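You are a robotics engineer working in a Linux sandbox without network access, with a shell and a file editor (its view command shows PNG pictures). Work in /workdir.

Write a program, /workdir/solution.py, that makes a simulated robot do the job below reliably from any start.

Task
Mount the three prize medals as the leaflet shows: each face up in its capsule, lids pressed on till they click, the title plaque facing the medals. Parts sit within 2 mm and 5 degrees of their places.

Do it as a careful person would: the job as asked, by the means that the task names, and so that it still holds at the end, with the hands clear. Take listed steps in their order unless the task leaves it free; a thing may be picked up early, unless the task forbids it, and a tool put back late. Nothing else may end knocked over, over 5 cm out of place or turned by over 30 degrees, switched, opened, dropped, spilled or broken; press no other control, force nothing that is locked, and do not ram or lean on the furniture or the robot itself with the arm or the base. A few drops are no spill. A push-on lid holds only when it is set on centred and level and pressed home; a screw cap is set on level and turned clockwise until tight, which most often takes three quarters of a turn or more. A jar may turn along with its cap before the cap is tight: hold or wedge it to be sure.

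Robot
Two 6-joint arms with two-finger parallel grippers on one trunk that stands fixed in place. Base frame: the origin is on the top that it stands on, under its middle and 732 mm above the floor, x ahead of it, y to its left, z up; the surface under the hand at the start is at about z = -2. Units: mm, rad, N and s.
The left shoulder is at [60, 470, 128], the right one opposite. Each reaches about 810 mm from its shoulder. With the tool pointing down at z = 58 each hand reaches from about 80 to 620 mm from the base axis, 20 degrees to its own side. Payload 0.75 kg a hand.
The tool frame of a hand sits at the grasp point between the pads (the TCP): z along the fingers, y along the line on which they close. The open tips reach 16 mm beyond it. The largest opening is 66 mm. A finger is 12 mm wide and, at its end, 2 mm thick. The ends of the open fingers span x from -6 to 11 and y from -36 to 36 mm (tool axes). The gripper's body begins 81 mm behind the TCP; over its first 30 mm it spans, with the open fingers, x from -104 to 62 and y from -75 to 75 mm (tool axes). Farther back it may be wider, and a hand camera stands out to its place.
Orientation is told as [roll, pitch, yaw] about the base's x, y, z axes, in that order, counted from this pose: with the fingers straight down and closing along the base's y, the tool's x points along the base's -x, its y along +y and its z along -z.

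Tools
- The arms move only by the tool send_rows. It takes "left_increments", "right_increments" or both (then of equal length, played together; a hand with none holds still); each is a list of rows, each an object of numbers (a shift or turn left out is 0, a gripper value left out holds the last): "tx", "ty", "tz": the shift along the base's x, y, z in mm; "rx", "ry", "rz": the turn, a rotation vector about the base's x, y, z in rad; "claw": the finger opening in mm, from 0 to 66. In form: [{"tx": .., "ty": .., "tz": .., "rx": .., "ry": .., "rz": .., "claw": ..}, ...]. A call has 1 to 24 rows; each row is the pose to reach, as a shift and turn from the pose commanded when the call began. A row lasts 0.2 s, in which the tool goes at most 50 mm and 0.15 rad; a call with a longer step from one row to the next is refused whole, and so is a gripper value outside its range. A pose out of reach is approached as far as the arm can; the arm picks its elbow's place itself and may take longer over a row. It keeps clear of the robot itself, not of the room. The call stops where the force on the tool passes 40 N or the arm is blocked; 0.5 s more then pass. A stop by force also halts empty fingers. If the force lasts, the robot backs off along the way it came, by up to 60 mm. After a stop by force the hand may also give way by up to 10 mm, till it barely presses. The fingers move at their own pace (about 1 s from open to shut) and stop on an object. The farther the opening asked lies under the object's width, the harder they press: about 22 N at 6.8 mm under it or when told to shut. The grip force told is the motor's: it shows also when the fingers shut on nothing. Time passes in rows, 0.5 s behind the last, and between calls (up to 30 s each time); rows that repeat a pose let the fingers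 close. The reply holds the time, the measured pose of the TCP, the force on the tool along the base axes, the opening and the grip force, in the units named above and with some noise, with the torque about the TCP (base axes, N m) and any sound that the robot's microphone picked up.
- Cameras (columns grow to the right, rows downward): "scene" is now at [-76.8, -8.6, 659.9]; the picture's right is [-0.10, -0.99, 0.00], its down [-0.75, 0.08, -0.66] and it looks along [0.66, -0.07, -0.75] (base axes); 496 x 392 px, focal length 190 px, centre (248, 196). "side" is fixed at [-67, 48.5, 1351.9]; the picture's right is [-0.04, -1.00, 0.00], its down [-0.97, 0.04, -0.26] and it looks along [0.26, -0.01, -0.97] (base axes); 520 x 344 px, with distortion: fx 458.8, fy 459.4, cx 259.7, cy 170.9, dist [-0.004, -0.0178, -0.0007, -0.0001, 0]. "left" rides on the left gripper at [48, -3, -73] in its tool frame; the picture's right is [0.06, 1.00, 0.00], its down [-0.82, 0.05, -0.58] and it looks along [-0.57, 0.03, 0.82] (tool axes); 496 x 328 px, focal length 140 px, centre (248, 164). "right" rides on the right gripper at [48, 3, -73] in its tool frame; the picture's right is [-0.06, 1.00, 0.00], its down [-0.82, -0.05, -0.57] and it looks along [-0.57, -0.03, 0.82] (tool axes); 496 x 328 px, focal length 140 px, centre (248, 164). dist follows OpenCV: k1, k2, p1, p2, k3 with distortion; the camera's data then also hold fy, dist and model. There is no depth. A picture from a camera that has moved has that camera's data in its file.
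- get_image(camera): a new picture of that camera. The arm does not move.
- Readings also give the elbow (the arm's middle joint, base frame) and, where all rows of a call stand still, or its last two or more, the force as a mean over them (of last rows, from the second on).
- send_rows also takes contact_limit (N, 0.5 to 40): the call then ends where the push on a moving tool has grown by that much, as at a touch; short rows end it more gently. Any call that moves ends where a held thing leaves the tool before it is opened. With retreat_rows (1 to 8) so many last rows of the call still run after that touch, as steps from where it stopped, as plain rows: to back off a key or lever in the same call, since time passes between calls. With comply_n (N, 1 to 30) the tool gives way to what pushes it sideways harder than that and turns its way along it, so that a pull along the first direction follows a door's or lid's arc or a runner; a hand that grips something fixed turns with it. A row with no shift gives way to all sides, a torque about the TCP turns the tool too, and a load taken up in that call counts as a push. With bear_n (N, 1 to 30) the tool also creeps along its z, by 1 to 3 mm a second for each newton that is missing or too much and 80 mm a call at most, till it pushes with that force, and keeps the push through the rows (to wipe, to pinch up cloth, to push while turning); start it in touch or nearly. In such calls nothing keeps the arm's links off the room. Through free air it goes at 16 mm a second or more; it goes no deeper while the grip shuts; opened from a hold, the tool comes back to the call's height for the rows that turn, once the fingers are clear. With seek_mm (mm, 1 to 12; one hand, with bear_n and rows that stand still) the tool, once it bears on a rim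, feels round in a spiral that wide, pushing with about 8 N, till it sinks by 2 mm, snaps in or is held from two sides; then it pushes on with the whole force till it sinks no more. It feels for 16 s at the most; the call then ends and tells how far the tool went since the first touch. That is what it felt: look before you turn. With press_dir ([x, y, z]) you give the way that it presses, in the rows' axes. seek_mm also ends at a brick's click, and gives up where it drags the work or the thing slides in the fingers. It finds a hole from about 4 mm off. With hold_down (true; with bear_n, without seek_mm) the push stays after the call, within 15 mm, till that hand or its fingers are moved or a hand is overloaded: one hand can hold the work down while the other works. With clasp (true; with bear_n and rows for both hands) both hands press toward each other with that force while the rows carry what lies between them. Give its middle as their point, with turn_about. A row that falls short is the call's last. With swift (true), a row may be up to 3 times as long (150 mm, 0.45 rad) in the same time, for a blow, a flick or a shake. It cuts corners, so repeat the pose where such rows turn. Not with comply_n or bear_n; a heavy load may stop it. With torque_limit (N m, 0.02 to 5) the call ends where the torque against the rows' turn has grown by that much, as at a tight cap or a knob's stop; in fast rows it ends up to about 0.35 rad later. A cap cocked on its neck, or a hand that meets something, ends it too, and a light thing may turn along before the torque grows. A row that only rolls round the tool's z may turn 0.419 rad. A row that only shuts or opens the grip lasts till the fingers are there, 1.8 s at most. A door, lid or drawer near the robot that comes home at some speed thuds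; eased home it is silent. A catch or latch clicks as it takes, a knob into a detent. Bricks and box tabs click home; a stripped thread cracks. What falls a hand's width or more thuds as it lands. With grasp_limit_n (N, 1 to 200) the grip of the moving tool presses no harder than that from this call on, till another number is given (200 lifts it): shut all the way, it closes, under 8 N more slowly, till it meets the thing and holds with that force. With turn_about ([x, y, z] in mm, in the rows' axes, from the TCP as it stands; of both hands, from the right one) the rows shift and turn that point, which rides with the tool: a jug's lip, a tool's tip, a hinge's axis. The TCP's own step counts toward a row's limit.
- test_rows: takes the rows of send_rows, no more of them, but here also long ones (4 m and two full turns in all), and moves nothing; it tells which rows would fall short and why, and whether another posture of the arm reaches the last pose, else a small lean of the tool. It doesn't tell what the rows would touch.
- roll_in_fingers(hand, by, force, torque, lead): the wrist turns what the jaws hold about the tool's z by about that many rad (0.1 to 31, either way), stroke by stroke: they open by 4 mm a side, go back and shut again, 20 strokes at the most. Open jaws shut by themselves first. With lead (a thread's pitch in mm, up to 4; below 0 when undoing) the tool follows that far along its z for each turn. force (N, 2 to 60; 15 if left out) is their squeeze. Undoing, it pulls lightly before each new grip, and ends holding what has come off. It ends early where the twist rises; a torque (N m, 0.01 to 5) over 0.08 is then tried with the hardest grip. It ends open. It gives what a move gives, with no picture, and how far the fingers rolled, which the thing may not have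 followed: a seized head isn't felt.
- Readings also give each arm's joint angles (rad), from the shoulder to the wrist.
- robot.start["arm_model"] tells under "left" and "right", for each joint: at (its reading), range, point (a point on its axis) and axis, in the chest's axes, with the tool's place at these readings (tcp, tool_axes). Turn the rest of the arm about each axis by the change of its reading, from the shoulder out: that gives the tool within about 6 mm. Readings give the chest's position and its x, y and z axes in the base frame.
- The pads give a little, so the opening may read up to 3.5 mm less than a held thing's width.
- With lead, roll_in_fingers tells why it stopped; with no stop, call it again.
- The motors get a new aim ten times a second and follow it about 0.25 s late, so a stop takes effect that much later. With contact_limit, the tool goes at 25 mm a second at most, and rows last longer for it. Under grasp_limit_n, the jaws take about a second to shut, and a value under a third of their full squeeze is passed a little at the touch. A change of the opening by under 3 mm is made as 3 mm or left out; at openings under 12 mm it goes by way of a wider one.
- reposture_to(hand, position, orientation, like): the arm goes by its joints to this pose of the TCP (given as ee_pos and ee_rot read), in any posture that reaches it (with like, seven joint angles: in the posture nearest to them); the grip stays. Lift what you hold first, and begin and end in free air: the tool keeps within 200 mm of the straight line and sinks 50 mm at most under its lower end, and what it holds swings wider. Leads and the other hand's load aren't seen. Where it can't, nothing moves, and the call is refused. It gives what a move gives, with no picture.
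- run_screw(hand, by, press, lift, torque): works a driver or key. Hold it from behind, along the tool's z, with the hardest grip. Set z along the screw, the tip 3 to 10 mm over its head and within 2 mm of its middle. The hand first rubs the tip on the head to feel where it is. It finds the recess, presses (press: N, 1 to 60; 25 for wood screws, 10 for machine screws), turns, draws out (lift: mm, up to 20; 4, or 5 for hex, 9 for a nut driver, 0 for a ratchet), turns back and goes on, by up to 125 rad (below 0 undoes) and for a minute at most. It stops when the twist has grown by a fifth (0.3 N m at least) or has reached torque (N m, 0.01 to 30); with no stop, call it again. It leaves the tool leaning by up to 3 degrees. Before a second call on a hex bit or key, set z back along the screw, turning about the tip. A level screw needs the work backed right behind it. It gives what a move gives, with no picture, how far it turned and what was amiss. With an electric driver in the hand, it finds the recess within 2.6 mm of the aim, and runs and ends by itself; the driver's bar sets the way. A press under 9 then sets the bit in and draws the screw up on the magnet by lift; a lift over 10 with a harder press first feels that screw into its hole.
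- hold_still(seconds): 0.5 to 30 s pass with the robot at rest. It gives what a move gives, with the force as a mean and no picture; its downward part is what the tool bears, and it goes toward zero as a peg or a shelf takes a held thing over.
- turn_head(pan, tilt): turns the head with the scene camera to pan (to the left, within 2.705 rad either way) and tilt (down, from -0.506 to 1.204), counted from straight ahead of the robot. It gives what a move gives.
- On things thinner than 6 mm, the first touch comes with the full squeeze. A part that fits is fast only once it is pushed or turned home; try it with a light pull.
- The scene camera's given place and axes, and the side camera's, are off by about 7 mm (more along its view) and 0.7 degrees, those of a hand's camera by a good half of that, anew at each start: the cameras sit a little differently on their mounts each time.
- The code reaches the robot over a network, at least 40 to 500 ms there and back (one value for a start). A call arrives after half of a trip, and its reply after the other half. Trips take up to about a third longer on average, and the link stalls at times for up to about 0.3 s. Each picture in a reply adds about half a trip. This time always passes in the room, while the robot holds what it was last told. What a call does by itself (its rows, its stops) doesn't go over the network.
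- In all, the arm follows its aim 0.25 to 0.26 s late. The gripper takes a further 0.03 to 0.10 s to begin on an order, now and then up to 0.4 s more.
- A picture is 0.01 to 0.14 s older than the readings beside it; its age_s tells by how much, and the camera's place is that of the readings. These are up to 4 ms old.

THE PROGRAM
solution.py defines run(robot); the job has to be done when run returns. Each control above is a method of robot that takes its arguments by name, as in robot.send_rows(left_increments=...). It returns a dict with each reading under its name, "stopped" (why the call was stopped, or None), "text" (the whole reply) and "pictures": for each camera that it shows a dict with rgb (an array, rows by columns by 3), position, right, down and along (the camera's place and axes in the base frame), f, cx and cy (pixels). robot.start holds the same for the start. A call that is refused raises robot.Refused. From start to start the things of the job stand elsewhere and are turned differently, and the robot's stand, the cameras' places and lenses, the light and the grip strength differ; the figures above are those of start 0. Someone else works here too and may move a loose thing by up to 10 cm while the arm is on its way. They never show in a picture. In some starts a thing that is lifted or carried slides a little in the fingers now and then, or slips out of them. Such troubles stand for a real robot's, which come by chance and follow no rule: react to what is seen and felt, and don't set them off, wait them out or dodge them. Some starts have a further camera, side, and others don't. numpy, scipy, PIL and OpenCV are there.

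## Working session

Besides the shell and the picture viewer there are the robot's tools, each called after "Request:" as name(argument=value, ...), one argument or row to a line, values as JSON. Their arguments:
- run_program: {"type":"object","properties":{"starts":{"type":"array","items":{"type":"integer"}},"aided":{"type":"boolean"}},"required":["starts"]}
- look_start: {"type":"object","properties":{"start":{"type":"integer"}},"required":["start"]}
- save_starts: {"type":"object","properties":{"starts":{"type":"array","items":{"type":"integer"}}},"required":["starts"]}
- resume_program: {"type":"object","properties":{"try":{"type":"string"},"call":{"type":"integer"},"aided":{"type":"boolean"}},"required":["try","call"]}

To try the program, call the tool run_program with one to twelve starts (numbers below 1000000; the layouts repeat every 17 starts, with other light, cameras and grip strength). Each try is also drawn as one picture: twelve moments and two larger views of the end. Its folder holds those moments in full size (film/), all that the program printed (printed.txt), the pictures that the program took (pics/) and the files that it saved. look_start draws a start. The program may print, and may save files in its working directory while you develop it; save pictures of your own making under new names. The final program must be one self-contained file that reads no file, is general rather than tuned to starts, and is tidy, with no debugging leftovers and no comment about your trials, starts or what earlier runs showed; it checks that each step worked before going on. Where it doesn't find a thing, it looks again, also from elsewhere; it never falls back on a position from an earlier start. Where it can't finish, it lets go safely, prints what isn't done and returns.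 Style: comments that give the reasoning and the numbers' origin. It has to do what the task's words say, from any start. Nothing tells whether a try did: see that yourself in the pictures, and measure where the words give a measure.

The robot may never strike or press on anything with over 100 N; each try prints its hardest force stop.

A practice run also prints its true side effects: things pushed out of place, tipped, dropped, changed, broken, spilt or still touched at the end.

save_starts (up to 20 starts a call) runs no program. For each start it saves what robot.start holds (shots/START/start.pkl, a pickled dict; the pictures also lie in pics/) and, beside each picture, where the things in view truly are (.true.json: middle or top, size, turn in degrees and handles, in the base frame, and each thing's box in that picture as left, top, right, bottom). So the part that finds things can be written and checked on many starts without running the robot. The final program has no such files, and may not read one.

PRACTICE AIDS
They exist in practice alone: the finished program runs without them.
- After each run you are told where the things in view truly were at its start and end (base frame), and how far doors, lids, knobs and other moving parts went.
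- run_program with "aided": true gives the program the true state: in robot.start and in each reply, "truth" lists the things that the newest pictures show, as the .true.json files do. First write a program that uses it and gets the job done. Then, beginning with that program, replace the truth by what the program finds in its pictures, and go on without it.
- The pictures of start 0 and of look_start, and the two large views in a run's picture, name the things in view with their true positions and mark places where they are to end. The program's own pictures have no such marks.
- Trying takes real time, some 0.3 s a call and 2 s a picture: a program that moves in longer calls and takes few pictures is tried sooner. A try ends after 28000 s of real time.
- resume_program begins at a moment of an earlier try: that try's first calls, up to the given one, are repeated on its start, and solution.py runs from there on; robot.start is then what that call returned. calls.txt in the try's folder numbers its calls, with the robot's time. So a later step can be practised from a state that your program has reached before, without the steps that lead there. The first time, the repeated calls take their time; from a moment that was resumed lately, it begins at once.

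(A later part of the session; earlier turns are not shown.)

```bash
cd /workdir && sed -n 1,420p p4_job.py
```

```text
class Job:
    """The leaflet's steps: cups into the sockets, medals into the cups, lids on, plaque into the slot."""

    # How far the fingertips reach down a part's side. On a medal they must leave
    # enough of its 5 mm free for it to enter the cup before they meet the rim.
    OVERLAP = {"cup": 7.0, "lid": 5.0, "medal": 3.2, "capsule": 6.5, "plaque": 12.0}
    # As a part enters its seat: by how many mm one edge leads the middle, and keeps off the wall.
    SLANT = {"cup": 2.5, "lid": 2.5, "medal": 2.5, "capsule": 2.8, "plaque": 5.0}
    CLEAR = {"cup": 1.3, "lid": -1.3, "medal": 1.2, "capsule": 1.3, "plaque": 4.0}
    GRIP = 12  # N: gentle on the thin capsules; the metal parts get the full squeeze
    TRAVEL_Z = 72.0  # empty fingertips clear the stand's load (48 mm) here
    # What stands round the board, kept clear of with a margin: x and y range, height.
    NEIGHBOURS = (((210, 500, 223, 465), 70), ((300, 500, 223, 465), 115), ((210, 500, -445, -285), 120),
                  ((-50, 130, 490, 700), 160), ((-50, 130, -700, -490), 160))
    # Parts in plain view score 0.25 to 0.38. Chance matches stay under 0.26 in a few views and
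    # under 0.18 in many. When nothing better turns up, a weaker match is worth a close look.
    STRONG, FAIR, WEAK = 0.26, 0.18, 0.11
    PLACES = np.mgrid[-190:240:2.5, -420:420:2.5, 0:1].reshape(3, -1).T

    def __init__(self, robot):
        self.robot = robot
        self.arms = [Arm(robot, "left"), Arm(robot, "right")]
        self.parts = [Disc(kind, size) for kind in ("cup", "medal", "lid", "capsule")
                      for size in ("large", "small", "medium")]
        self.parts.append(Plaque())
        self.clicks = 0

    def of_kind(self, kind, part):
        return next(other for other in self.parts if (other.kind, other.size) == (kind, part.size))

    def known(self, *ignored):
        return [part for part in self.parts if part.pose is not None and part not in ignored]

    # ---- Seeing ----

    def look(self, arm):
        view = arm.picture()
        if arm.part:
            arm.part.pose = arm.tool(view.q) @ arm.held
        arm.locate(view, [part.hull(part.pose) for part in self.known()])
        return view

    def calibrate(self):
        """Find the stand, learn each arm's errors from views of it, and find the parts in the same views."""
        for arm in self.arms:
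            arm.sync(arm.rest)
            arm.parked = True
        for pan, slope in ((None, None), (0.0, 0.85), (0.2, 0.95), (-0.2, 0.75)):
            if pan is not None:
                self.robot.turn_head(pan=pan, tilt=slope)
            stand, share = find_stand(View(self.robot.get_image(camera="scene")["pictures"]["scene"]))
            note('stand', share)  #D
            if share > 0.5:
                break
        else:
            raise Trouble("the stand is not to be seen")
        survey = []
        for arm in self.arms:
            arm.base, views = inv(stand), []
            self.call(arm)
            for x, y, z, yaw in ((-45, 190, 170, 0), (30, 110, 90, -0.8), (40, 100, 80, 0.4),
                                 (55, 210, 170, 0), (150, 215, 170, 0)):
                arm.move(hand((x, arm.sign * y, z), arm.sign * yaw), claw=66)
                views.append(arm.picture())
            arm.fit_mount(views)
            for view in views + views[:1]:
                arm.locate(view)
            note(arm.side, arm.state[:6] * 57.3, arm.state[16:19], [v.info for v in views])  #D
            if sum(view.located for view in views) < 3:
                raise Trouble("the hand's camera does not find the stand")
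            survey, stand = survey + views, inv(arm.frame(arm.state))
        for v in survey: keep('survey', v)  #D
        self.find(survey, [part for part in self.parts if part.kind != "capsule"], self.FAIR)

    def support(self, points):
        """The height of what a part would come to lie on."""
        tops = [np.where(part.distance(points - part.pose[:3, 3]) < 0, part.pose[2, 3] + part.height, TABLE_Z)
                for part in self.known() if part.seated]
        return np.max(tops + [ground(points)], 0)

    def vacant(self, part, places):
        """Whether the part could be at each place: beside the known parts, or on one but off its middle."""
        room = 0.6 * part.width / 2 + 2
        apart = [np.where(places[:, 2] > other.pose[2, 3] + 4, norm(places[:, :2] - other.pose[:2, 3], axis=1) > 5,
                          other.distance(apply(inv(other.pose), places)) > room) for other in self.known(part)]
        return np.all(apart + [np.ones(len(places))], 0)

    def candidates(self, part, views):
        """The four best matches of a part as (value, part, fit). Places where it was sought in vain count less."""
        poses = part.resting(self.PLACES, self.support)
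        scores = part.match(views, poses) * self.vacant(part, poses[:, :3, 3])
        for _ in range(4):
            guess = poses[scores.argmax()]
            near = sorted((view for view in views if view.sees(view.project(guess[None, :3, 3]))[0]),
                          key=lambda view: norm(view.camera[:3, 3] - guess[:3, 3]))[:3]
            if near:
                fit = part.fit(near, guess, (4, 4, *part.LOOSE), (3, 2, 2))
                doubt = 0.03 * sum(norm(place[:2] - guess[:2, 3]) < 12 for place in part.missed_at)
                if fit.share > 0.4:
                    yield scores.max() + fit.strength - doubt, part, fit
            scores[norm(poses[:, :2, 3] - guess[:2, 3], axis=1) < 20] = 0

    def find(self, views, parts, least):
        """Give the missing parts their poses. Their rings are much alike, so the best matches choose first."""
        while parts:
            matches = [match for part in parts for match in self.candidates(part, views)]
            for value, part, fit in sorted(matches, key=lambda match: -match[0]):
                if part.pose is None and value > least and self.vacant(part, fit.pose[None, :3, 3])[0]:
                    part.pose = fit.pose
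                    note('found', part.name, value, fit.share, *versus(self, part))  #D
            missing = [part for part in parts if part.pose is None]
            parts = missing if len(missing) < len(parts) else []

    def search(self, part):
        """Look for a missing part from where the hand is, from above, then from lower down and farther out."""
        views = []
        for spots in ((), ((-45, 190, 170), (55, 210, 170), (150, 215, 170)),
                      ((-90, 120, 120), (20, 80, 120), (110, 110, 120),
                       (150, 280, 130), (40, 300, 130), (-60, 290, 130))):
            for arm in sorted(self.arms, key=lambda arm: arm.parked)[:2 if spots else 1]:
                self.call(arm)
                arm.rise(self.TRAVEL_Z)
                for tool in [hand((x, arm.sign * y, z), 0) for x, y, z in spots] or [shifted(arm.tool(), 10 * UP)]:
                    if self.effort(arm, tool, 66, []) < 6 and arm.keeps_clear(tool):
                        arm.move(tool, claw=66)
                        views.append(self.look(arm))
                        keep('search', views[-1])  #D
                missing = [other for other in self.parts
                           if other is part or other.pose is None and not other.seated and other.kind != "capsule"]
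                self.find(views, missing, self.FAIR if len(views) > 5 else self.STRONG)
                if part.pose is not None:
                    return
        self.find(views, [part], self.WEAK)
        if part.pose is None:
            raise Hopeless("it is not to be found")

    def measure(self, part, views, spread, reaches):
        """Refit a part at rest. One that lies flat has the height of what it lies on."""
        fit = part.fit(views, part.pose, (spread, spread, *part.LOOSE), reaches)
        x, y, z = fit.pose[:3, 3]
        support = min((TABLE_Z, 0.0, PEG_Z, FLOOR_Z, FELT_Z), key=lambda height: abs(height - z))
        note('  free fit', fit.pose[:3, 3], tilt(fit.pose) * 57.3, fit.share)  #D
        if tilt(fit.pose) < 0.08 and abs(support - z) < 2.2:
            guess = level((x, y, support), heading(fit.pose))
            fit = part.fit(views, guess, (1.5, 1.5, 0.3, 0.003, 0.003, part.LOOSE[3]), (2, 2))
        note('  measure', fit.share, fit.hits, *versus(self, part, fit.pose), views[-1].info)  #D
        keep('measure', views[-1], rim(part, fit.pose, views[-1]), name=part.name, fit=fit.pose)  #D
        if fit.share < 0.4:
            part.missed_at.append(part.pose[:3, 3])
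            part.pose = None
            raise Trouble("it is not where it was")
        part.pose = fit.pose

    def check_hold(self, arm):
        """The pads give, so a held part reads up to 3.5 mm narrower than it is."""
        if not arm.part.width - 3.6 < arm.width < arm.part.width + 1.5:
            raise Trouble("it is not in the fingers")

    def measure_held(self, arm):
        """Refit the part in the fingers."""
        self.check_hold(arm)
        part, view = arm.part, self.look(arm)
        if part.kind == "lid":  # the cup's rim shows through it and looks like its own
            cup = self.of_kind("cup", part)
            view.hide(view.project(cup.hull(cup.pose)), 1)
        pivot = UP * (part.height - self.OVERLAP[part.kind] / 2)
        placed = part.in_fingers(view, view.tool @ arm.held, arm.grip_yaw, pivot)
        before = arm.held  #D
        if placed is not None:
            arm.held = inv(view.tool) @ placed
        part.pose = view.tool @ arm.held
        note('  held', arm.held[:3, 3], 'd', gap(before, arm.held)[[0, 2, 4]] * (1, 1, 57.3), placed is not None, *versus(self, part), view.info)  #D
        keep('held', view, rim(part, part.pose, view))  #D

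    # ---- Planning ----

    def relief(self, points, ignored, room=5):
        """The height of whatever lies under the points, with some room round the parts."""
        heights = [ground(points)] + [np.where(inside(box, points), top, TABLE_Z) for box, top in self.NEIGHBOURS]
        heights += [np.where(norm((points - peg)[:, :2], axis=1) < PEG_RADIUS, PEG_Z, TABLE_Z) for peg in PEGS]
        # The leaflet's foot is 185 mm behind the stand at the nearest; it leans back by 20 degrees.
        heights.append(np.where(abs(points[:, 1] + 30) < 255, (points[:, 0] - 185) / 0.364 + TABLE_Z, TABLE_Z))
        for part in self.known(*ignored):
            beside = part.distance(apply(inv(part.pose), np.c_[points[:, :2], np.full(len(points), part.pose[2, 3])]))
            beside -= part.height * np.sin(tilt(part.pose)) + 7 * (part.kind == "plaque" and not part.seated)  # its rack
            heights.append(np.where(beside < room, part.hull(part.pose)[:, 2].max(), TABLE_Z))
        return np.max(heights, 0)

    def effort(self, arm, tool, opening, ignored):
        """How awkward a pose of the hand is; 1 is as bad as one more handing over."""
        try:
            q = arm.joints(tool)
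        except Trouble:
            return np.inf
        fingers = [(x, side * (opening / 2 + y), z) for side in (1, -1) for x, y, z in
                   ((-1.5, 0, 15.5), (8, 0, 15.5), (-1.5, 2.3, 15.5), (8, 2.3, 15.5), (3, 4, 11), (-4, 6.5, 5),
                    (10, 6.5, 5), (-11, 2, -10), (14, 14, -10), (-15, 25, -40), (15, 25, -40),
                    (-20, 42, -60), (0, 42, -60), (20, 42, -60))]
        body = [(x, side * y, -75) for side in (1, -1) for x, y in
                ((-110, 28), (-70, 28), (68, 22), (28, 80), (0, 80), (-28, 80))]
        points = apply(tool, fingers + body)
        # The hand comes down some millimetres off its aim, so near misses count too, the nearer the more.
        scatter, weights = np.vstack([(0, 0, 0), ring(8) * 2, ring(8) * 4.5]), np.repeat((2, 0.4, 0.2), (1, 8, 8))
        heights = self.relief((points + scatter[:, None]).reshape(-1, 3), ignored, 0).reshape(len(scatter), -1)
        clashes = np.maximum((heights + 0.8 - points[:, 2]).max(1), 0)
        mast = max(45 - norm((points - arm.frame(arm.state)[:3, 3])[:, :2], axis=1).min(), 0)  # on the base's origin
        stretch = max(1.3 - q[2], 0) / 0.45  # with the elbow straighter than 0.85 rad the tool rests millimetres off
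        return (np.minimum(clashes, 1) @ weights + clashes[0] / 2 + mast / 5 + stretch ** 2
                + (tilt(tool @ pose(DOWN)) / 0.6) ** 2 + (q[5] / 2.5) ** 2)

    def opening(self, arm, part, grasp):
        """The effort of a grasp and the fingers' opening for it: wide where there is room."""
        return min((self.effort(arm, part.pose @ grasp, opening, [part]) + extra, opening)
                   for opening, extra in ((np.clip(part.width + 14, 30, 66), 0), (part.width + 7, 0.6)))

    def grasp(self, part, yaw, lean):
        """The tool's pose in the part's frame. It leans about the middle of what the pads cover."""
        half = self.OVERLAP[part.kind] / 2
        return hand((0, 0, part.height - half), yaw, lean) @ pose(position=half * UP)

    def seat(self, part):
        """Where a part belongs, and the height at which it enters there."""
        if part.kind == "plaque":
            return np.r_[SLOT, FLOOR_Z], SLOT_Z
        if part.kind in ("cup", "capsule"):
            return np.r_[SOCKETS[part.size], FLOOR_Z], FELT_Z
        cup = self.of_kind("cup", part)
        return np.r_[cup.pose[:2, 3], FLOOR_Z + FOAM], FLOOR_Z + cup.height

    def entry(self, part, yaw, spin):
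        """The part's pose as it meets its seat, and the way to slide it then.

        The parts have only 0.6 mm to spare all round, less than the arm's scatter. So
        the edge nearest the robot goes in first, well clear of the wall, and is slid
        to the wall before the rest follows. A lid's edge is outside its cup's wall.
        """
        seat, mouth = self.seat(part)
        ahead = turn((spin + yaw) * UP)[:, 0]
        clear = ahead * self.CLEAR[part.kind]
        rotation = turn(np.cross(ahead, UP) * self.SLANT[part.kind] / part.radius) @ turn(spin * UP)
        return pose(rotation, np.r_[seat[:2], mouth + self.SLANT[part.kind]] + clear), -2 * clear

    def best_entry(self, arm, part, grasp, yaw):
        """The least effort of setting a part into its seat, with the yaw and spin for that entry.

        Medals and plaque keep their turn. The plaque may go in with either end first.
        """
        facing = arm.bearing(self.seat(part)[0]) - yaw
        ways = {"medal": [(yaw, 0.0)], "plaque": [(yaw, 0.0), (yaw + np.pi, 0.0)]}.get(
            part.kind, [(yaw, facing + spin) for spin in (0, -0.5, 0.5)])
        ignored = [other for other in self.parts if other.size == part.size]
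        return min((self.effort(arm, shifted(self.entry(part, *way)[0], -5 * UP) @ grasp, part.width + 6, ignored), *way)
                   for way in ways)

    def plan(self, part, failed):
        """Choose arm, yaw and lean of the grasp, unlike the failed ones, and whether it goes straight to the seat."""
        options = []
        detour = {"medal": 4.0, "plaque": np.inf}.get(part.kind, 1.0)
        if tilt(part.pose) < 0.05 and norm(part.pose[:2, 3] - (-128, 0)) < 110:
            detour += 3  # it lies where both arms reach it already
        for arm in self.arms:
            bearing = arm.bearing(part.pose[:3, 3]) - heading(part.pose)
            yaws = bearing + np.arange(-7, 8) * 0.25 if isinstance(part, Disc) else [-arm.sign * np.pi / 2]
            for lean in (-0.25, 0.0, 0.12, 0.25, 0.37) + (-0.5, 0.6, 0.8, 1.0, 1.15) * bool(tilt(part.pose) > 0.2):
                onward = None
                for yaw in yaws:
                    grasp = self.grasp(part, yaw, lean)
                    cost = self.opening(arm, part, grasp)[0]
                    if cost == np.inf:
                        continue
                    cost += sum(other is arm and norm(gap(tool, part.pose @ grasp)[3:]) < 0.3 for other, tool in failed)
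                    if onward is None or part.kind == "medal":
                        onward = self.best_entry(arm, part, grasp, yaw)[0]
                    options += [(cost + onward + (lean / 0.45) ** 2, arm, yaw, lean, True),
                                (cost + detour + 0.2 + (lean / 0.9) ** 2, arm, yaw, lean, False)]
        for cost, arm, yaw, lean, direct in sorted(options, key=lambda option: option[0]):
            if cost < 12 and arm.keeps_clear(part.pose @ self.grasp(part, yaw, lean)):
                note('PLAN', part.name, cost, arm.side, 'yaw', (yaw + heading(part.pose)) * 57.3, 'lean', lean, 'direct', direct)  #D
                return arm, yaw, lean, direct
        raise Hopeless("neither hand can take it")

    # ---- Handling ----

    def call(self, arm):
        """Only one arm is over the board at a time."""
        for other in self.arms:
            if other is not arm:
                other.park()

    def pick(self, arm, part, yaw, lean):
        grasp, planned = self.grasp(part, yaw, lean), part.pose
        self.call(arm)
        arm.rise(self.TRAVEL_Z)
        target = part.pose @ grasp
        arm.move(shifted(target, (self.TRAVEL_Z - apply(target, TIPS)[2]) * UP), claw=66)
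        first = self.look(arm)
        self.measure(part, [first], 4, (8, 4, 2, 2))
        over = self.OVERLAP[part.kind] + 4  # the tips are 4 mm over the part here
        arm.move(shifted(part.pose @ grasp, (over + 8) * UP), claw=self.opening(arm, part, grasp)[1], speed=22)
        arm.trim[:] = 0
        arm.settle(shifted(part.pose @ grasp, over * UP), 8, 1.0)
        # The closest view tells most, unless the hand leans so far that it shows the part edge on.
        self.measure(part, [first] * (lean > 0.7) + [self.look(arm)], 2, (6, 4, 2, 2))
        change = gap(planned, part.pose)
        if norm(change[:3]) > 12 or norm(change[3:]) > 0.25:
            raise Trouble("it lies otherwise than planned")
        depth = 0.6 if part.kind == "medal" else 1.2
        for attempt in range(8):
            arm.settle(part.pose @ grasp, over + 4, 0.6)
            view = self.look(arm)
            fit = part.fit([view], part.pose, (1.5, 1.5, 0.3, 0.005, 0.005, part.LOOSE[3] / 3), (3, 2, 2))
            if fit.share < 0.4:
                raise Trouble("it does not show between the fingers")
            part.pose = fit.pose
            error = apply(inv(part.pose) @ view.tool, TIPS) - apply(grasp, TIPS)
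            note('  pre', fit.x[:3], fit.share, 'err', error, 'miss', arm.miss * 1e3, 'trim', arm.trim * 1e3)  #D
            keep('pre', view, rim(part, part.pose, view))  #D
            if error[2] > 1 and arm.force[2] > 6.5:  # friction alone reads up to 4 N after a descent
                raise Trouble("a finger lands on something")
            slack = 1 + attempt / 6
            if abs(error[2]) < depth * slack and norm(error[:2]) < 1.5 * slack:
                break
        else:
            raise Trouble("the hand does not come to rest round it")
        arm.part, arm.held, arm.grip_yaw = part, inv(grasp), yaw
        arm.grip(0, 200 if part.kind in ("medal", "plaque") else self.GRIP)
        note('  grip', arm.width, 'jump', gap(view.tool, arm.tool())[:3])  #D
        free = gap(arm.held, inv(arm.tool()) @ part.pose) * (1, 0, 1, 0, 1, 0)  # the pads set the other three
        arm.held = pose(turn(free[3:]) @ arm.held[:3, :3], arm.held[:3, 3] + free[:3])
        self.check_hold(arm)
        arm.move(shifted(arm.tool(), 25 * UP), speed=12)
        self.measure_held(arm)

    def carry(self, arm, target):
        """To 14 mm over the target, and no higher on the way than needed: a part that slips falls less far."""
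        part, start = arm.part, arm.tool()
        hulls = [part.hull(tool @ arm.held) for tool in (start, target)]
        sweep = np.vstack([hulls[0] + (hulls[1] - hulls[0]) * share for share in np.linspace(0, 1, 60)])
        height = self.relief(sweep, [part]).max() + 12
        lifts = [max(height - hull[:, 2].min(), least) for hull, least in zip(hulls, (0, 14))]
        arm.move(shifted(start, lifts[0] * UP), shifted(target, lifts[1] * UP), shifted(target, 14 * UP), speed=24)
        self.measure_held(arm)

    def release(self, arm):
        """Open a little, with the weight off the tips, and leave straight up."""
        part = arm.part
        arm.grip(min(66, part.width + 6), ease=0.5)
        arm.part = None
        self.touched()
        arm.move(shifted(arm.tool(), 14 * UP), speed=8)
        arm.move(shifted(arm.tool(), max(self.TRAVEL_Z - apply(arm.tool(), TIPS)[2], 15) * UP), claw=66)

    def put_down(self, arm):
        """Lay the part on the table before the board, where both arms reach it."""
        part = arm.part
        other = self.arms[arm is self.arms[0]]
        axis = arm.held[:3, 2]
        lean = np.clip(np.arctan2(-axis[0], -axis[2]), -0.15, 0.45)
        options = []
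        for y in range(-100, 101, 25):
            place = np.array([-128.0, y, TABLE_Z])
            if self.relief(place + np.vstack([ring(12) * r for r in (10, 28, 44)]), [part]).max() > TABLE_Z:
                continue
            tool = hand(place + UP * part.height, arm.bearing(place), lean)
            onward = self.effort(other, hand(place + UP * part.height, other.bearing(place), 0.1), 66, [part])
            options.append((self.effort(arm, tool, 66, [part]) + min(onward, 5) + abs(y) / 1000, tool))
        if not options:
            raise Trouble("there is no room to put it down")
        target = min(options, key=lambda option: option[0])[1]

        def clearance(tool):
            return part.hull(tool @ arm.held)[:, 2].min() - TABLE_Z

        self.carry(arm, shifted(target, -clearance(target) * UP))
        arm.move(shifted(target, (4 - clearance(target)) * UP), speed=12)
        self.measure_held(arm)
        arm.sink(clearance(arm.tool()) + 1.5)
        placed = arm.tool() @ arm.held
        self.release(arm)
        part.pose = level(np.r_[placed[:2, 3], TABLE_Z], heading(placed))
        self.measure(part, [self.look(arm)], 4, (8, 4, 2, 2))

    def hover(self, arm, goal, held, height, limits=(0.8, 0.8, 0.06, 9)):
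        """Bring a pose that rides on the hand to rest over the goal, so that sinking takes it there.

        limits are the errors in x, y, lean and yaw that will do. Returns the way left down.
        """
        arm.trim[:] = 0
        for attempt in range(9):
            line = arm.sink_line(goal[:3, 3])
            arm.settle(shifted(goal, -height * line) @ inv(held), 8, max(0.8 / (attempt + 1), 0.25))
            view = self.look(arm)
            error = gap(goal, view.tool @ held)
            left = error[2]
            error[:3] += line * left
            if arm.part: keep('hover', view, rim(arm.part, view.tool @ held, view)); note('  hover', error[:2], left, error[3:] * 57.3, *versus(self, arm.part, view.tool @ held), view.info)  #D
            if norm(error[[0, 1, 3, 4, 5]] / np.repeat(limits, (1, 1, 2, 1))) < 1 + attempt / 10 and abs(left - height) < 3:
                return left
        raise Trouble("the hand does not come to rest over the seat")

    def insert(self, arm):
        """Set the held part into its seat and let go of it."""
        part = arm.part
        seat, mouth = self.seat(part)
        # The plaque is measured beside the slot, which has its colour. Across the slot, no slant helps it.
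        beside, limits = ((25, 0, 0), (0.4, 2.0, 0.04, 0.012)) if part.kind == "plaque" else (0, (0.8, 0.8, 0.06, 9))
        # What the pictures cannot tell is tried out: each new attempt aims a little to another side.
        for aside, back in ((0, 0), (0.6, 0), (-0.6, 0), (0, -0.4), (0, 0.4), (1.2, 0), (-1.2, 0)):
            _, yaw, spin = self.best_entry(arm, part, inv(arm.held), arm.grip_yaw)
            self.carry(arm, shifted(self.entry(part, yaw, spin)[0], beside) @ inv(arm.held))
            _, yaw, spin = self.best_entry(arm, part, inv(arm.held), arm.grip_yaw)  # now that it is measured anew
            goal, slide = self.entry(part, yaw, spin)
            arm.move(shifted(goal, 12 * UP) @ inv(arm.held), speed=15)
            aim = shifted(goal, aside * np.cross(UP, unit(slide)) + back * slide)
            left = self.hover(arm, aim, arm.held, 3, limits)
            if part.kind == "medal":  # it drops the last bit, for the tips must stay off the rim
                arm.sink(min(left + 4.5, arm.tips_z() - mouth - 0.4))
                arm.slide(slide)
```

```bash
cd /workdir && sed -n 421,900p p4_job.py
```

```text
                expected = mouth + 1.5
            else:
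                arm.sink(left + self.SLANT[part.kind] + 0.5)
                note('  bite', (arm.tool() @ arm.held)[:3, 3] - goal[:3, 3], 'F', arm.force)  #D
                arm.slide(slide)
                note('  slid', (arm.tool() @ arm.held)[:3, 3] - goal[:3, 3], 'of', slide, 'F', arm.force)  #D
                arm.sink(mouth - seat[2] + 4)
                expected = seat[2] + 0.35 * (mouth - seat[2])  # with one edge caught it gets half way
            self.check_hold(arm)
            view = self.look(arm)
            part.pose = view.tool @ arm.held
            note('  sunk', part.pose[:3, 3] - seat, 'tips', arm.tips_z(), 'F', arm.force, *versus(self, part)); keep('sunk', view, rim(part, part.pose, view))  #D
            if part.pose[2, 3] < expected:
                self.release(arm)
                part.pose, part.fell = level(seat, spin), True
                return
            arm.move(shifted(arm.tool(), 12 * UP), speed=8)
        raise Trouble("it does not go into its seat")

    def easiest(self, point, opening, yaw=None, twist=0.0):
        """The arm that gets its empty fingertips to a point most easily, and its tool's pose there."""
        options = []
        for arm, lean in itertools.product(self.arms, (0, 0.12, 0.25)):
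            tool = hand(point, arm.bearing(point) + arm.sign * twist if yaw is None else yaw, lean)
            options.append((self.effort(arm, shifted(tool, 3 * UP), opening, self.parts) + arm.parked / 2, arm, tool))
        return min(options, key=lambda option: option[0])[1:]

    def bring(self, point, opening, yaw=None, twist=0.0, within=1.5):
        """Hold empty fingertips over a point. Returns the arm and the way left down."""
        arm, tool = self.easiest(point, opening, yaw, twist)
        self.call(arm)
        far = norm(gap(arm.tool(), tool)[:2]) > 25
        if far:
            arm.rise(self.TRAVEL_Z)
        arm.move(*[shifted(tool, (self.TRAVEL_Z - point[2]) * UP)] * int(far), shifted(tool, 18 * UP), claw=opening)
        return arm, self.hover(arm, tool @ pose(position=TIPS), pose(position=TIPS), 8, (within, within, 9, 9))

    def feel(self, part):
        """Touch the middle of a part's seat from above. Returns the arm, and by how much the top is too high."""
        top = self.seat(part)[0] + (FOAM if part.kind == "cup" else part.height) * UP
        arm, left = self.bring(top, 14, 0.0 if part.kind == "plaque" else None)
        arm.sink(left + 5)
        self.look(arm)
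        note('  touch', arm.tips_z() - top[2], 'F', arm.force, *versus(self, part))  #D
        return arm, arm.tips_z() - top[2]

    def coax(self, part):
        """Close the fingers just over the cup's rim, one way and across, so that what is caught on it drops home."""
        seat, mouth = self.seat(part)
        for twist in (np.pi / 2, 0):
            arm, left = self.bring(np.r_[seat[:2], mouth + 1.8], 66, twist=twist, within=1.0)
            arm.sink(left)
            arm.grip(part.width - 1, 5)
            arm.grip(66)
            arm.rise(55)

    def centre(self, plaque):
        """Push at the plaque from both ends, so that it drops in if one end rests on the slot's."""
        for side in (1, -1):
            # With the plaque home, the shut fingers' sloping backs touch it from 51 mm off the middle.
            arm, left = self.bring(np.array([SLOT[0], side * 85.0, 38.0]), 0, 0.0, within=2.5)
            arm.sink(left)
            arm.move(shifted(arm.tool(), (SLOT[0], side * 48.0, 38.0) - apply(arm.tool(), TIPS)), speed=4)
            arm.move(shifted(arm.tool(), (0, side * 12, 0)), speed=8)
            arm.rise(self.TRAVEL_Z)
            self.touched()
            note('  centred', *versus(self, plaque))  #D

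    def read_turn(self, capsule):
        """By how much the medal in a seated capsule is turned, or None if it cannot be read.

        From straight above, the polished face mirrors the black hand and hides its engraving.
        """
        medal, scores = Disc("medal", capsule.size), np.zeros(360)
        medal.pose = level(capsule.pose[:3, 3] + FOAM * UP)
        spots = [(45, 20, -0.3), (50, 0, 0), (45, 80, 0), (40, 50, 0)]
        tools = {arm: [hand(medal.pose[:3, 3] + (x, arm.sign * y, 22), 0, lean) for x, y, lean in spots]
                 for arm in self.arms}
        arm = min(self.arms, key=lambda arm: self.effort(arm, tools[arm][1], 66, self.parts) + arm.parked / 2)
        self.call(arm)
        arm.rise(self.TRAVEL_Z)
        for tool in tools[arm]:
            # A clear view scores 0.5 to 0.95 at the right turn, and under 0.5 elsewhere.
            if scores.max() < 0.6 ** 3 and self.effort(arm, shifted(tool, -8 * UP), 66, []) < 2.8:
                arm.move(tool, claw=66)
                view = self.look(arm)
                one = turn_scores(view, medal)  #D
                scores += np.maximum(turn_scores(view, medal), 0) ** 3
                note('  face', (one.argmax() + 180) % 360 - 180, one.max(), np.roll(one, -one.argmax())[6:-5].max(), *versus(self, medal)); keep('face', view, name=medal.name, fit=medal.pose)  #D
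        return wrap(np.radians(scores.argmax())) if scores.max() > 0.38 ** 3 else None

    def straighten(self, capsule):
        """Grip, release and lid each turn a medal by some degrees. Turn its capsule back in the socket."""
        for _ in range(9):
            angle = self.read_turn(capsule)
            if angle is None:
                print(f"The turn of the {capsule.size} medal could not be checked.")
            if angle is None or abs(angle) < np.radians(2.5):  # half of what the task allows
                return
            top = capsule.pose[:3, 3] + (capsule.height - self.OVERLAP["lid"]) * UP
            arm, left = self.bring(top, 66, 0.0, within=0.9)
            arm.sink(left)
            arm.grip(0, 6)
            note('  turn', angle * 57.3, arm.width, arm.tips_z() - top[2], *versus(self, capsule))  #D
            arm.slide(np.zeros(3), np.clip(-angle, -0.6, 0.6))
            arm.grip(66)
            arm.rise(50, 8)
            self.touched()
            if not self.stands(capsule):
                capsule.pose = None
                raise Trouble("it has left its socket")
        raise Hopeless("its medal does not come straight")

    def stands(self, part):
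        """Whether a cup or capsule stands level in its socket. Where the picture leaves a doubt, it is felt for."""
        seat = self.seat(part)[0]
        arm = min(self.arms, key=lambda arm: arm.parked)
        arm.rise(self.TRAVEL_Z)
        if norm(arm.tool()[:2, 3] - seat[:2]) > 25 or arm.width < 60:
            arm, tool = self.easiest(np.r_[seat[:2], self.TRAVEL_Z], 66)
            self.call(arm)
            arm.move(tool, claw=66)
        view = self.look(arm)
        fit = part.fit([view], level(seat), (1.5, 1.5, *part.LOOSE), (4, 2, 2))
        note('  verify', fit.share, fit.x[:3], *versus(self, part, fit.pose), view.info)  #D
        keep('verify', view, rim(part, fit.pose, view), name=part.name)  #D
        part.pose = part.fit([view], level(seat), (0.6, 0.6, 0.3, 0.002, 0.002, 0.001), (2, 2)).pose
        if fit.share > 0.5 and tilt(fit.pose) < 0.06 and norm(fit.x[:3]) < 2.2:
            return True
        if fit.share < 0.35:
            return False
        arm, excess = self.feel(part)
        arm.rise(arm.tips_z() + 18, 10)
        return abs(excess) < 1.7

    def touched(self):
        for arm in self.arms:
            arm.allow_shift()

    def press(self, arm, lid):
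        """Press on the lid under the fingertips, harder and harder, till it clicks."""
        touch = arm.q
        for force in range(6, 40, 4):
            if self.clicked(lid) or norm(arm.force) > 32:  # the robot itself stops at 40 N
                break
            arm.push(touch, force)
            note('  press', force, arm.force)  #D
        arm.push(touch, 0)
        self.touched()

    def clicked(self, lid):
        return sum(arm.clicks for arm in self.arms) > self.clicks

    def sits(self, part):
        """Whether a part sits in its seat, a lid with its click. Caught on the rim it is 2.5 mm too high."""
        if part.kind in ("cup", "capsule"):
            if not self.stands(part):
                return False
            if part.kind == "capsule":
                self.straighten(part)
            return True
        part.pose = level(self.seat(part)[0])
        for attempt in range(3):  # the outlines of the others merge with their seats', so they are felt for
            arm, excess = self.feel(part)
            if part.kind == "lid" and abs(excess + 0.7) < 2.2:  # the click takes it down by 1.4 mm
                self.press(arm, part)
            arm.rise(arm.tips_z() + 18, 10)
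            if self.clicked(part) if part.kind == "lid" else abs(excess) < 1.7:
                return True
            if excess < -3:
                break
            if attempt < 2:
                (self.centre if part.kind == "plaque" else self.coax)(part)
        if part.kind == "lid" and abs(excess + 0.7) < 2.2:
            raise Hopeless("it does not click")
        return False

    def recover(self):
        """Take command again after a stop. Returns the arm that still holds a part, if one does."""
        if any(arm.command is None for arm in self.arms):
            for arm in sorted(self.arms, key=lambda arm: arm.command is not None):
                arm.regain()
        for arm in self.arms:
            if arm.part:
                part, arm.part.pose = arm.part, arm.tool() @ arm.held
                try:
                    self.check_hold(arm)
                    return arm
                except Trouble:
                    arm.part, part.fell = None, True
                    arm.rise(self.TRAVEL_Z)
                    arm.grip(66)
        return None

    def close_up(self, capsule):
        """Once its lid has clicked, the three parts are one."""
        for part in self.parts:
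            if part.size == capsule.size:
                part.pose = None
        capsule.pose, capsule.fell = level(self.seat(capsule)[0]), True

    def mount(self, part):
        """Whatever goes wrong, the next round starts from where the part then is."""
        self.clicks = sum(arm.clicks for arm in self.arms)
        failed, refusals = [], 0
        for _ in range(24):
            try:
                arm = self.recover()
                if arm and refusals == 2:  # a fresh grasp may do better
                    refusals = 0
                    self.put_down(arm)
                elif arm:
                    refusals += 1
                    self.insert(arm)
                elif part.pose is None:
                    self.search(part)
                    part.fell = False
                elif norm(part.pose[:2, 3] - self.seat(part)[0][:2]) < 12 and part.fell:
                    part.seated = self.sits(part)
                    if part.seated:
                        if part.kind == "lid":
                            self.close_up(self.of_kind("capsule", part))
                        return
                    part.pose = None
                elif part.fell:
                    part.pose = None
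                else:
                    arm, yaw, lean, direct = self.plan(part, failed)
                    failed.append((arm, part.pose @ self.grasp(part, yaw, lean)))
                    self.pick(arm, part, yaw, lean)
                    failed, refusals = [], 0
                    if not direct:
                        self.put_down(arm)
            except (Trouble, self.robot.Refused) as trouble:
                note('TROUBLE', part.name, repr(trouble))  #D
                continue
        raise Hopeless("every try has failed")

    def let_go(self):
        """Empty the hands safely and take them clear."""
        for _ in range(3):
            try:
                arm = self.recover()
                if arm:
                    self.put_down(arm)
                for arm in self.arms:
                    arm.park()
                return
            except (Trouble, self.robot.Refused):
                continue

    def attempt(self, part):
        """Mount a part. If that fails, the rest of the job is still worth doing."""
        try:
            self.mount(part)
        except Hopeless as reason:
            note('HOPELESS', part.name, repr(reason))  #D
            print(f"{part.name}: {reason}")
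            self.let_go()

    def mount_all(self):
        for index, part in enumerate(self.parts):
            if all(other.seated for other in self.parts[:index] if other.size == part.size):
                self.attempt(part)
        for part in self.parts:  # the later steps may have disturbed a capsule
            if part.kind == "capsule" and part.seated and not self.stands(part):
                part.pose, part.seated = None, False
                self.attempt(part)


def run(robot):
    job = Job(robot)
    robot.job = job  #D
    try:
        job.calibrate()
        job.mount_all()
    except (Trouble, robot.Refused) as trouble:
        print("Stopped:", trouble)
    job.let_go()
    missing = [part.name for part in job.parts if not part.seated]
    print("Not done: " + ", ".join(missing) if missing else "All three medals and the plaque are mounted.")
```

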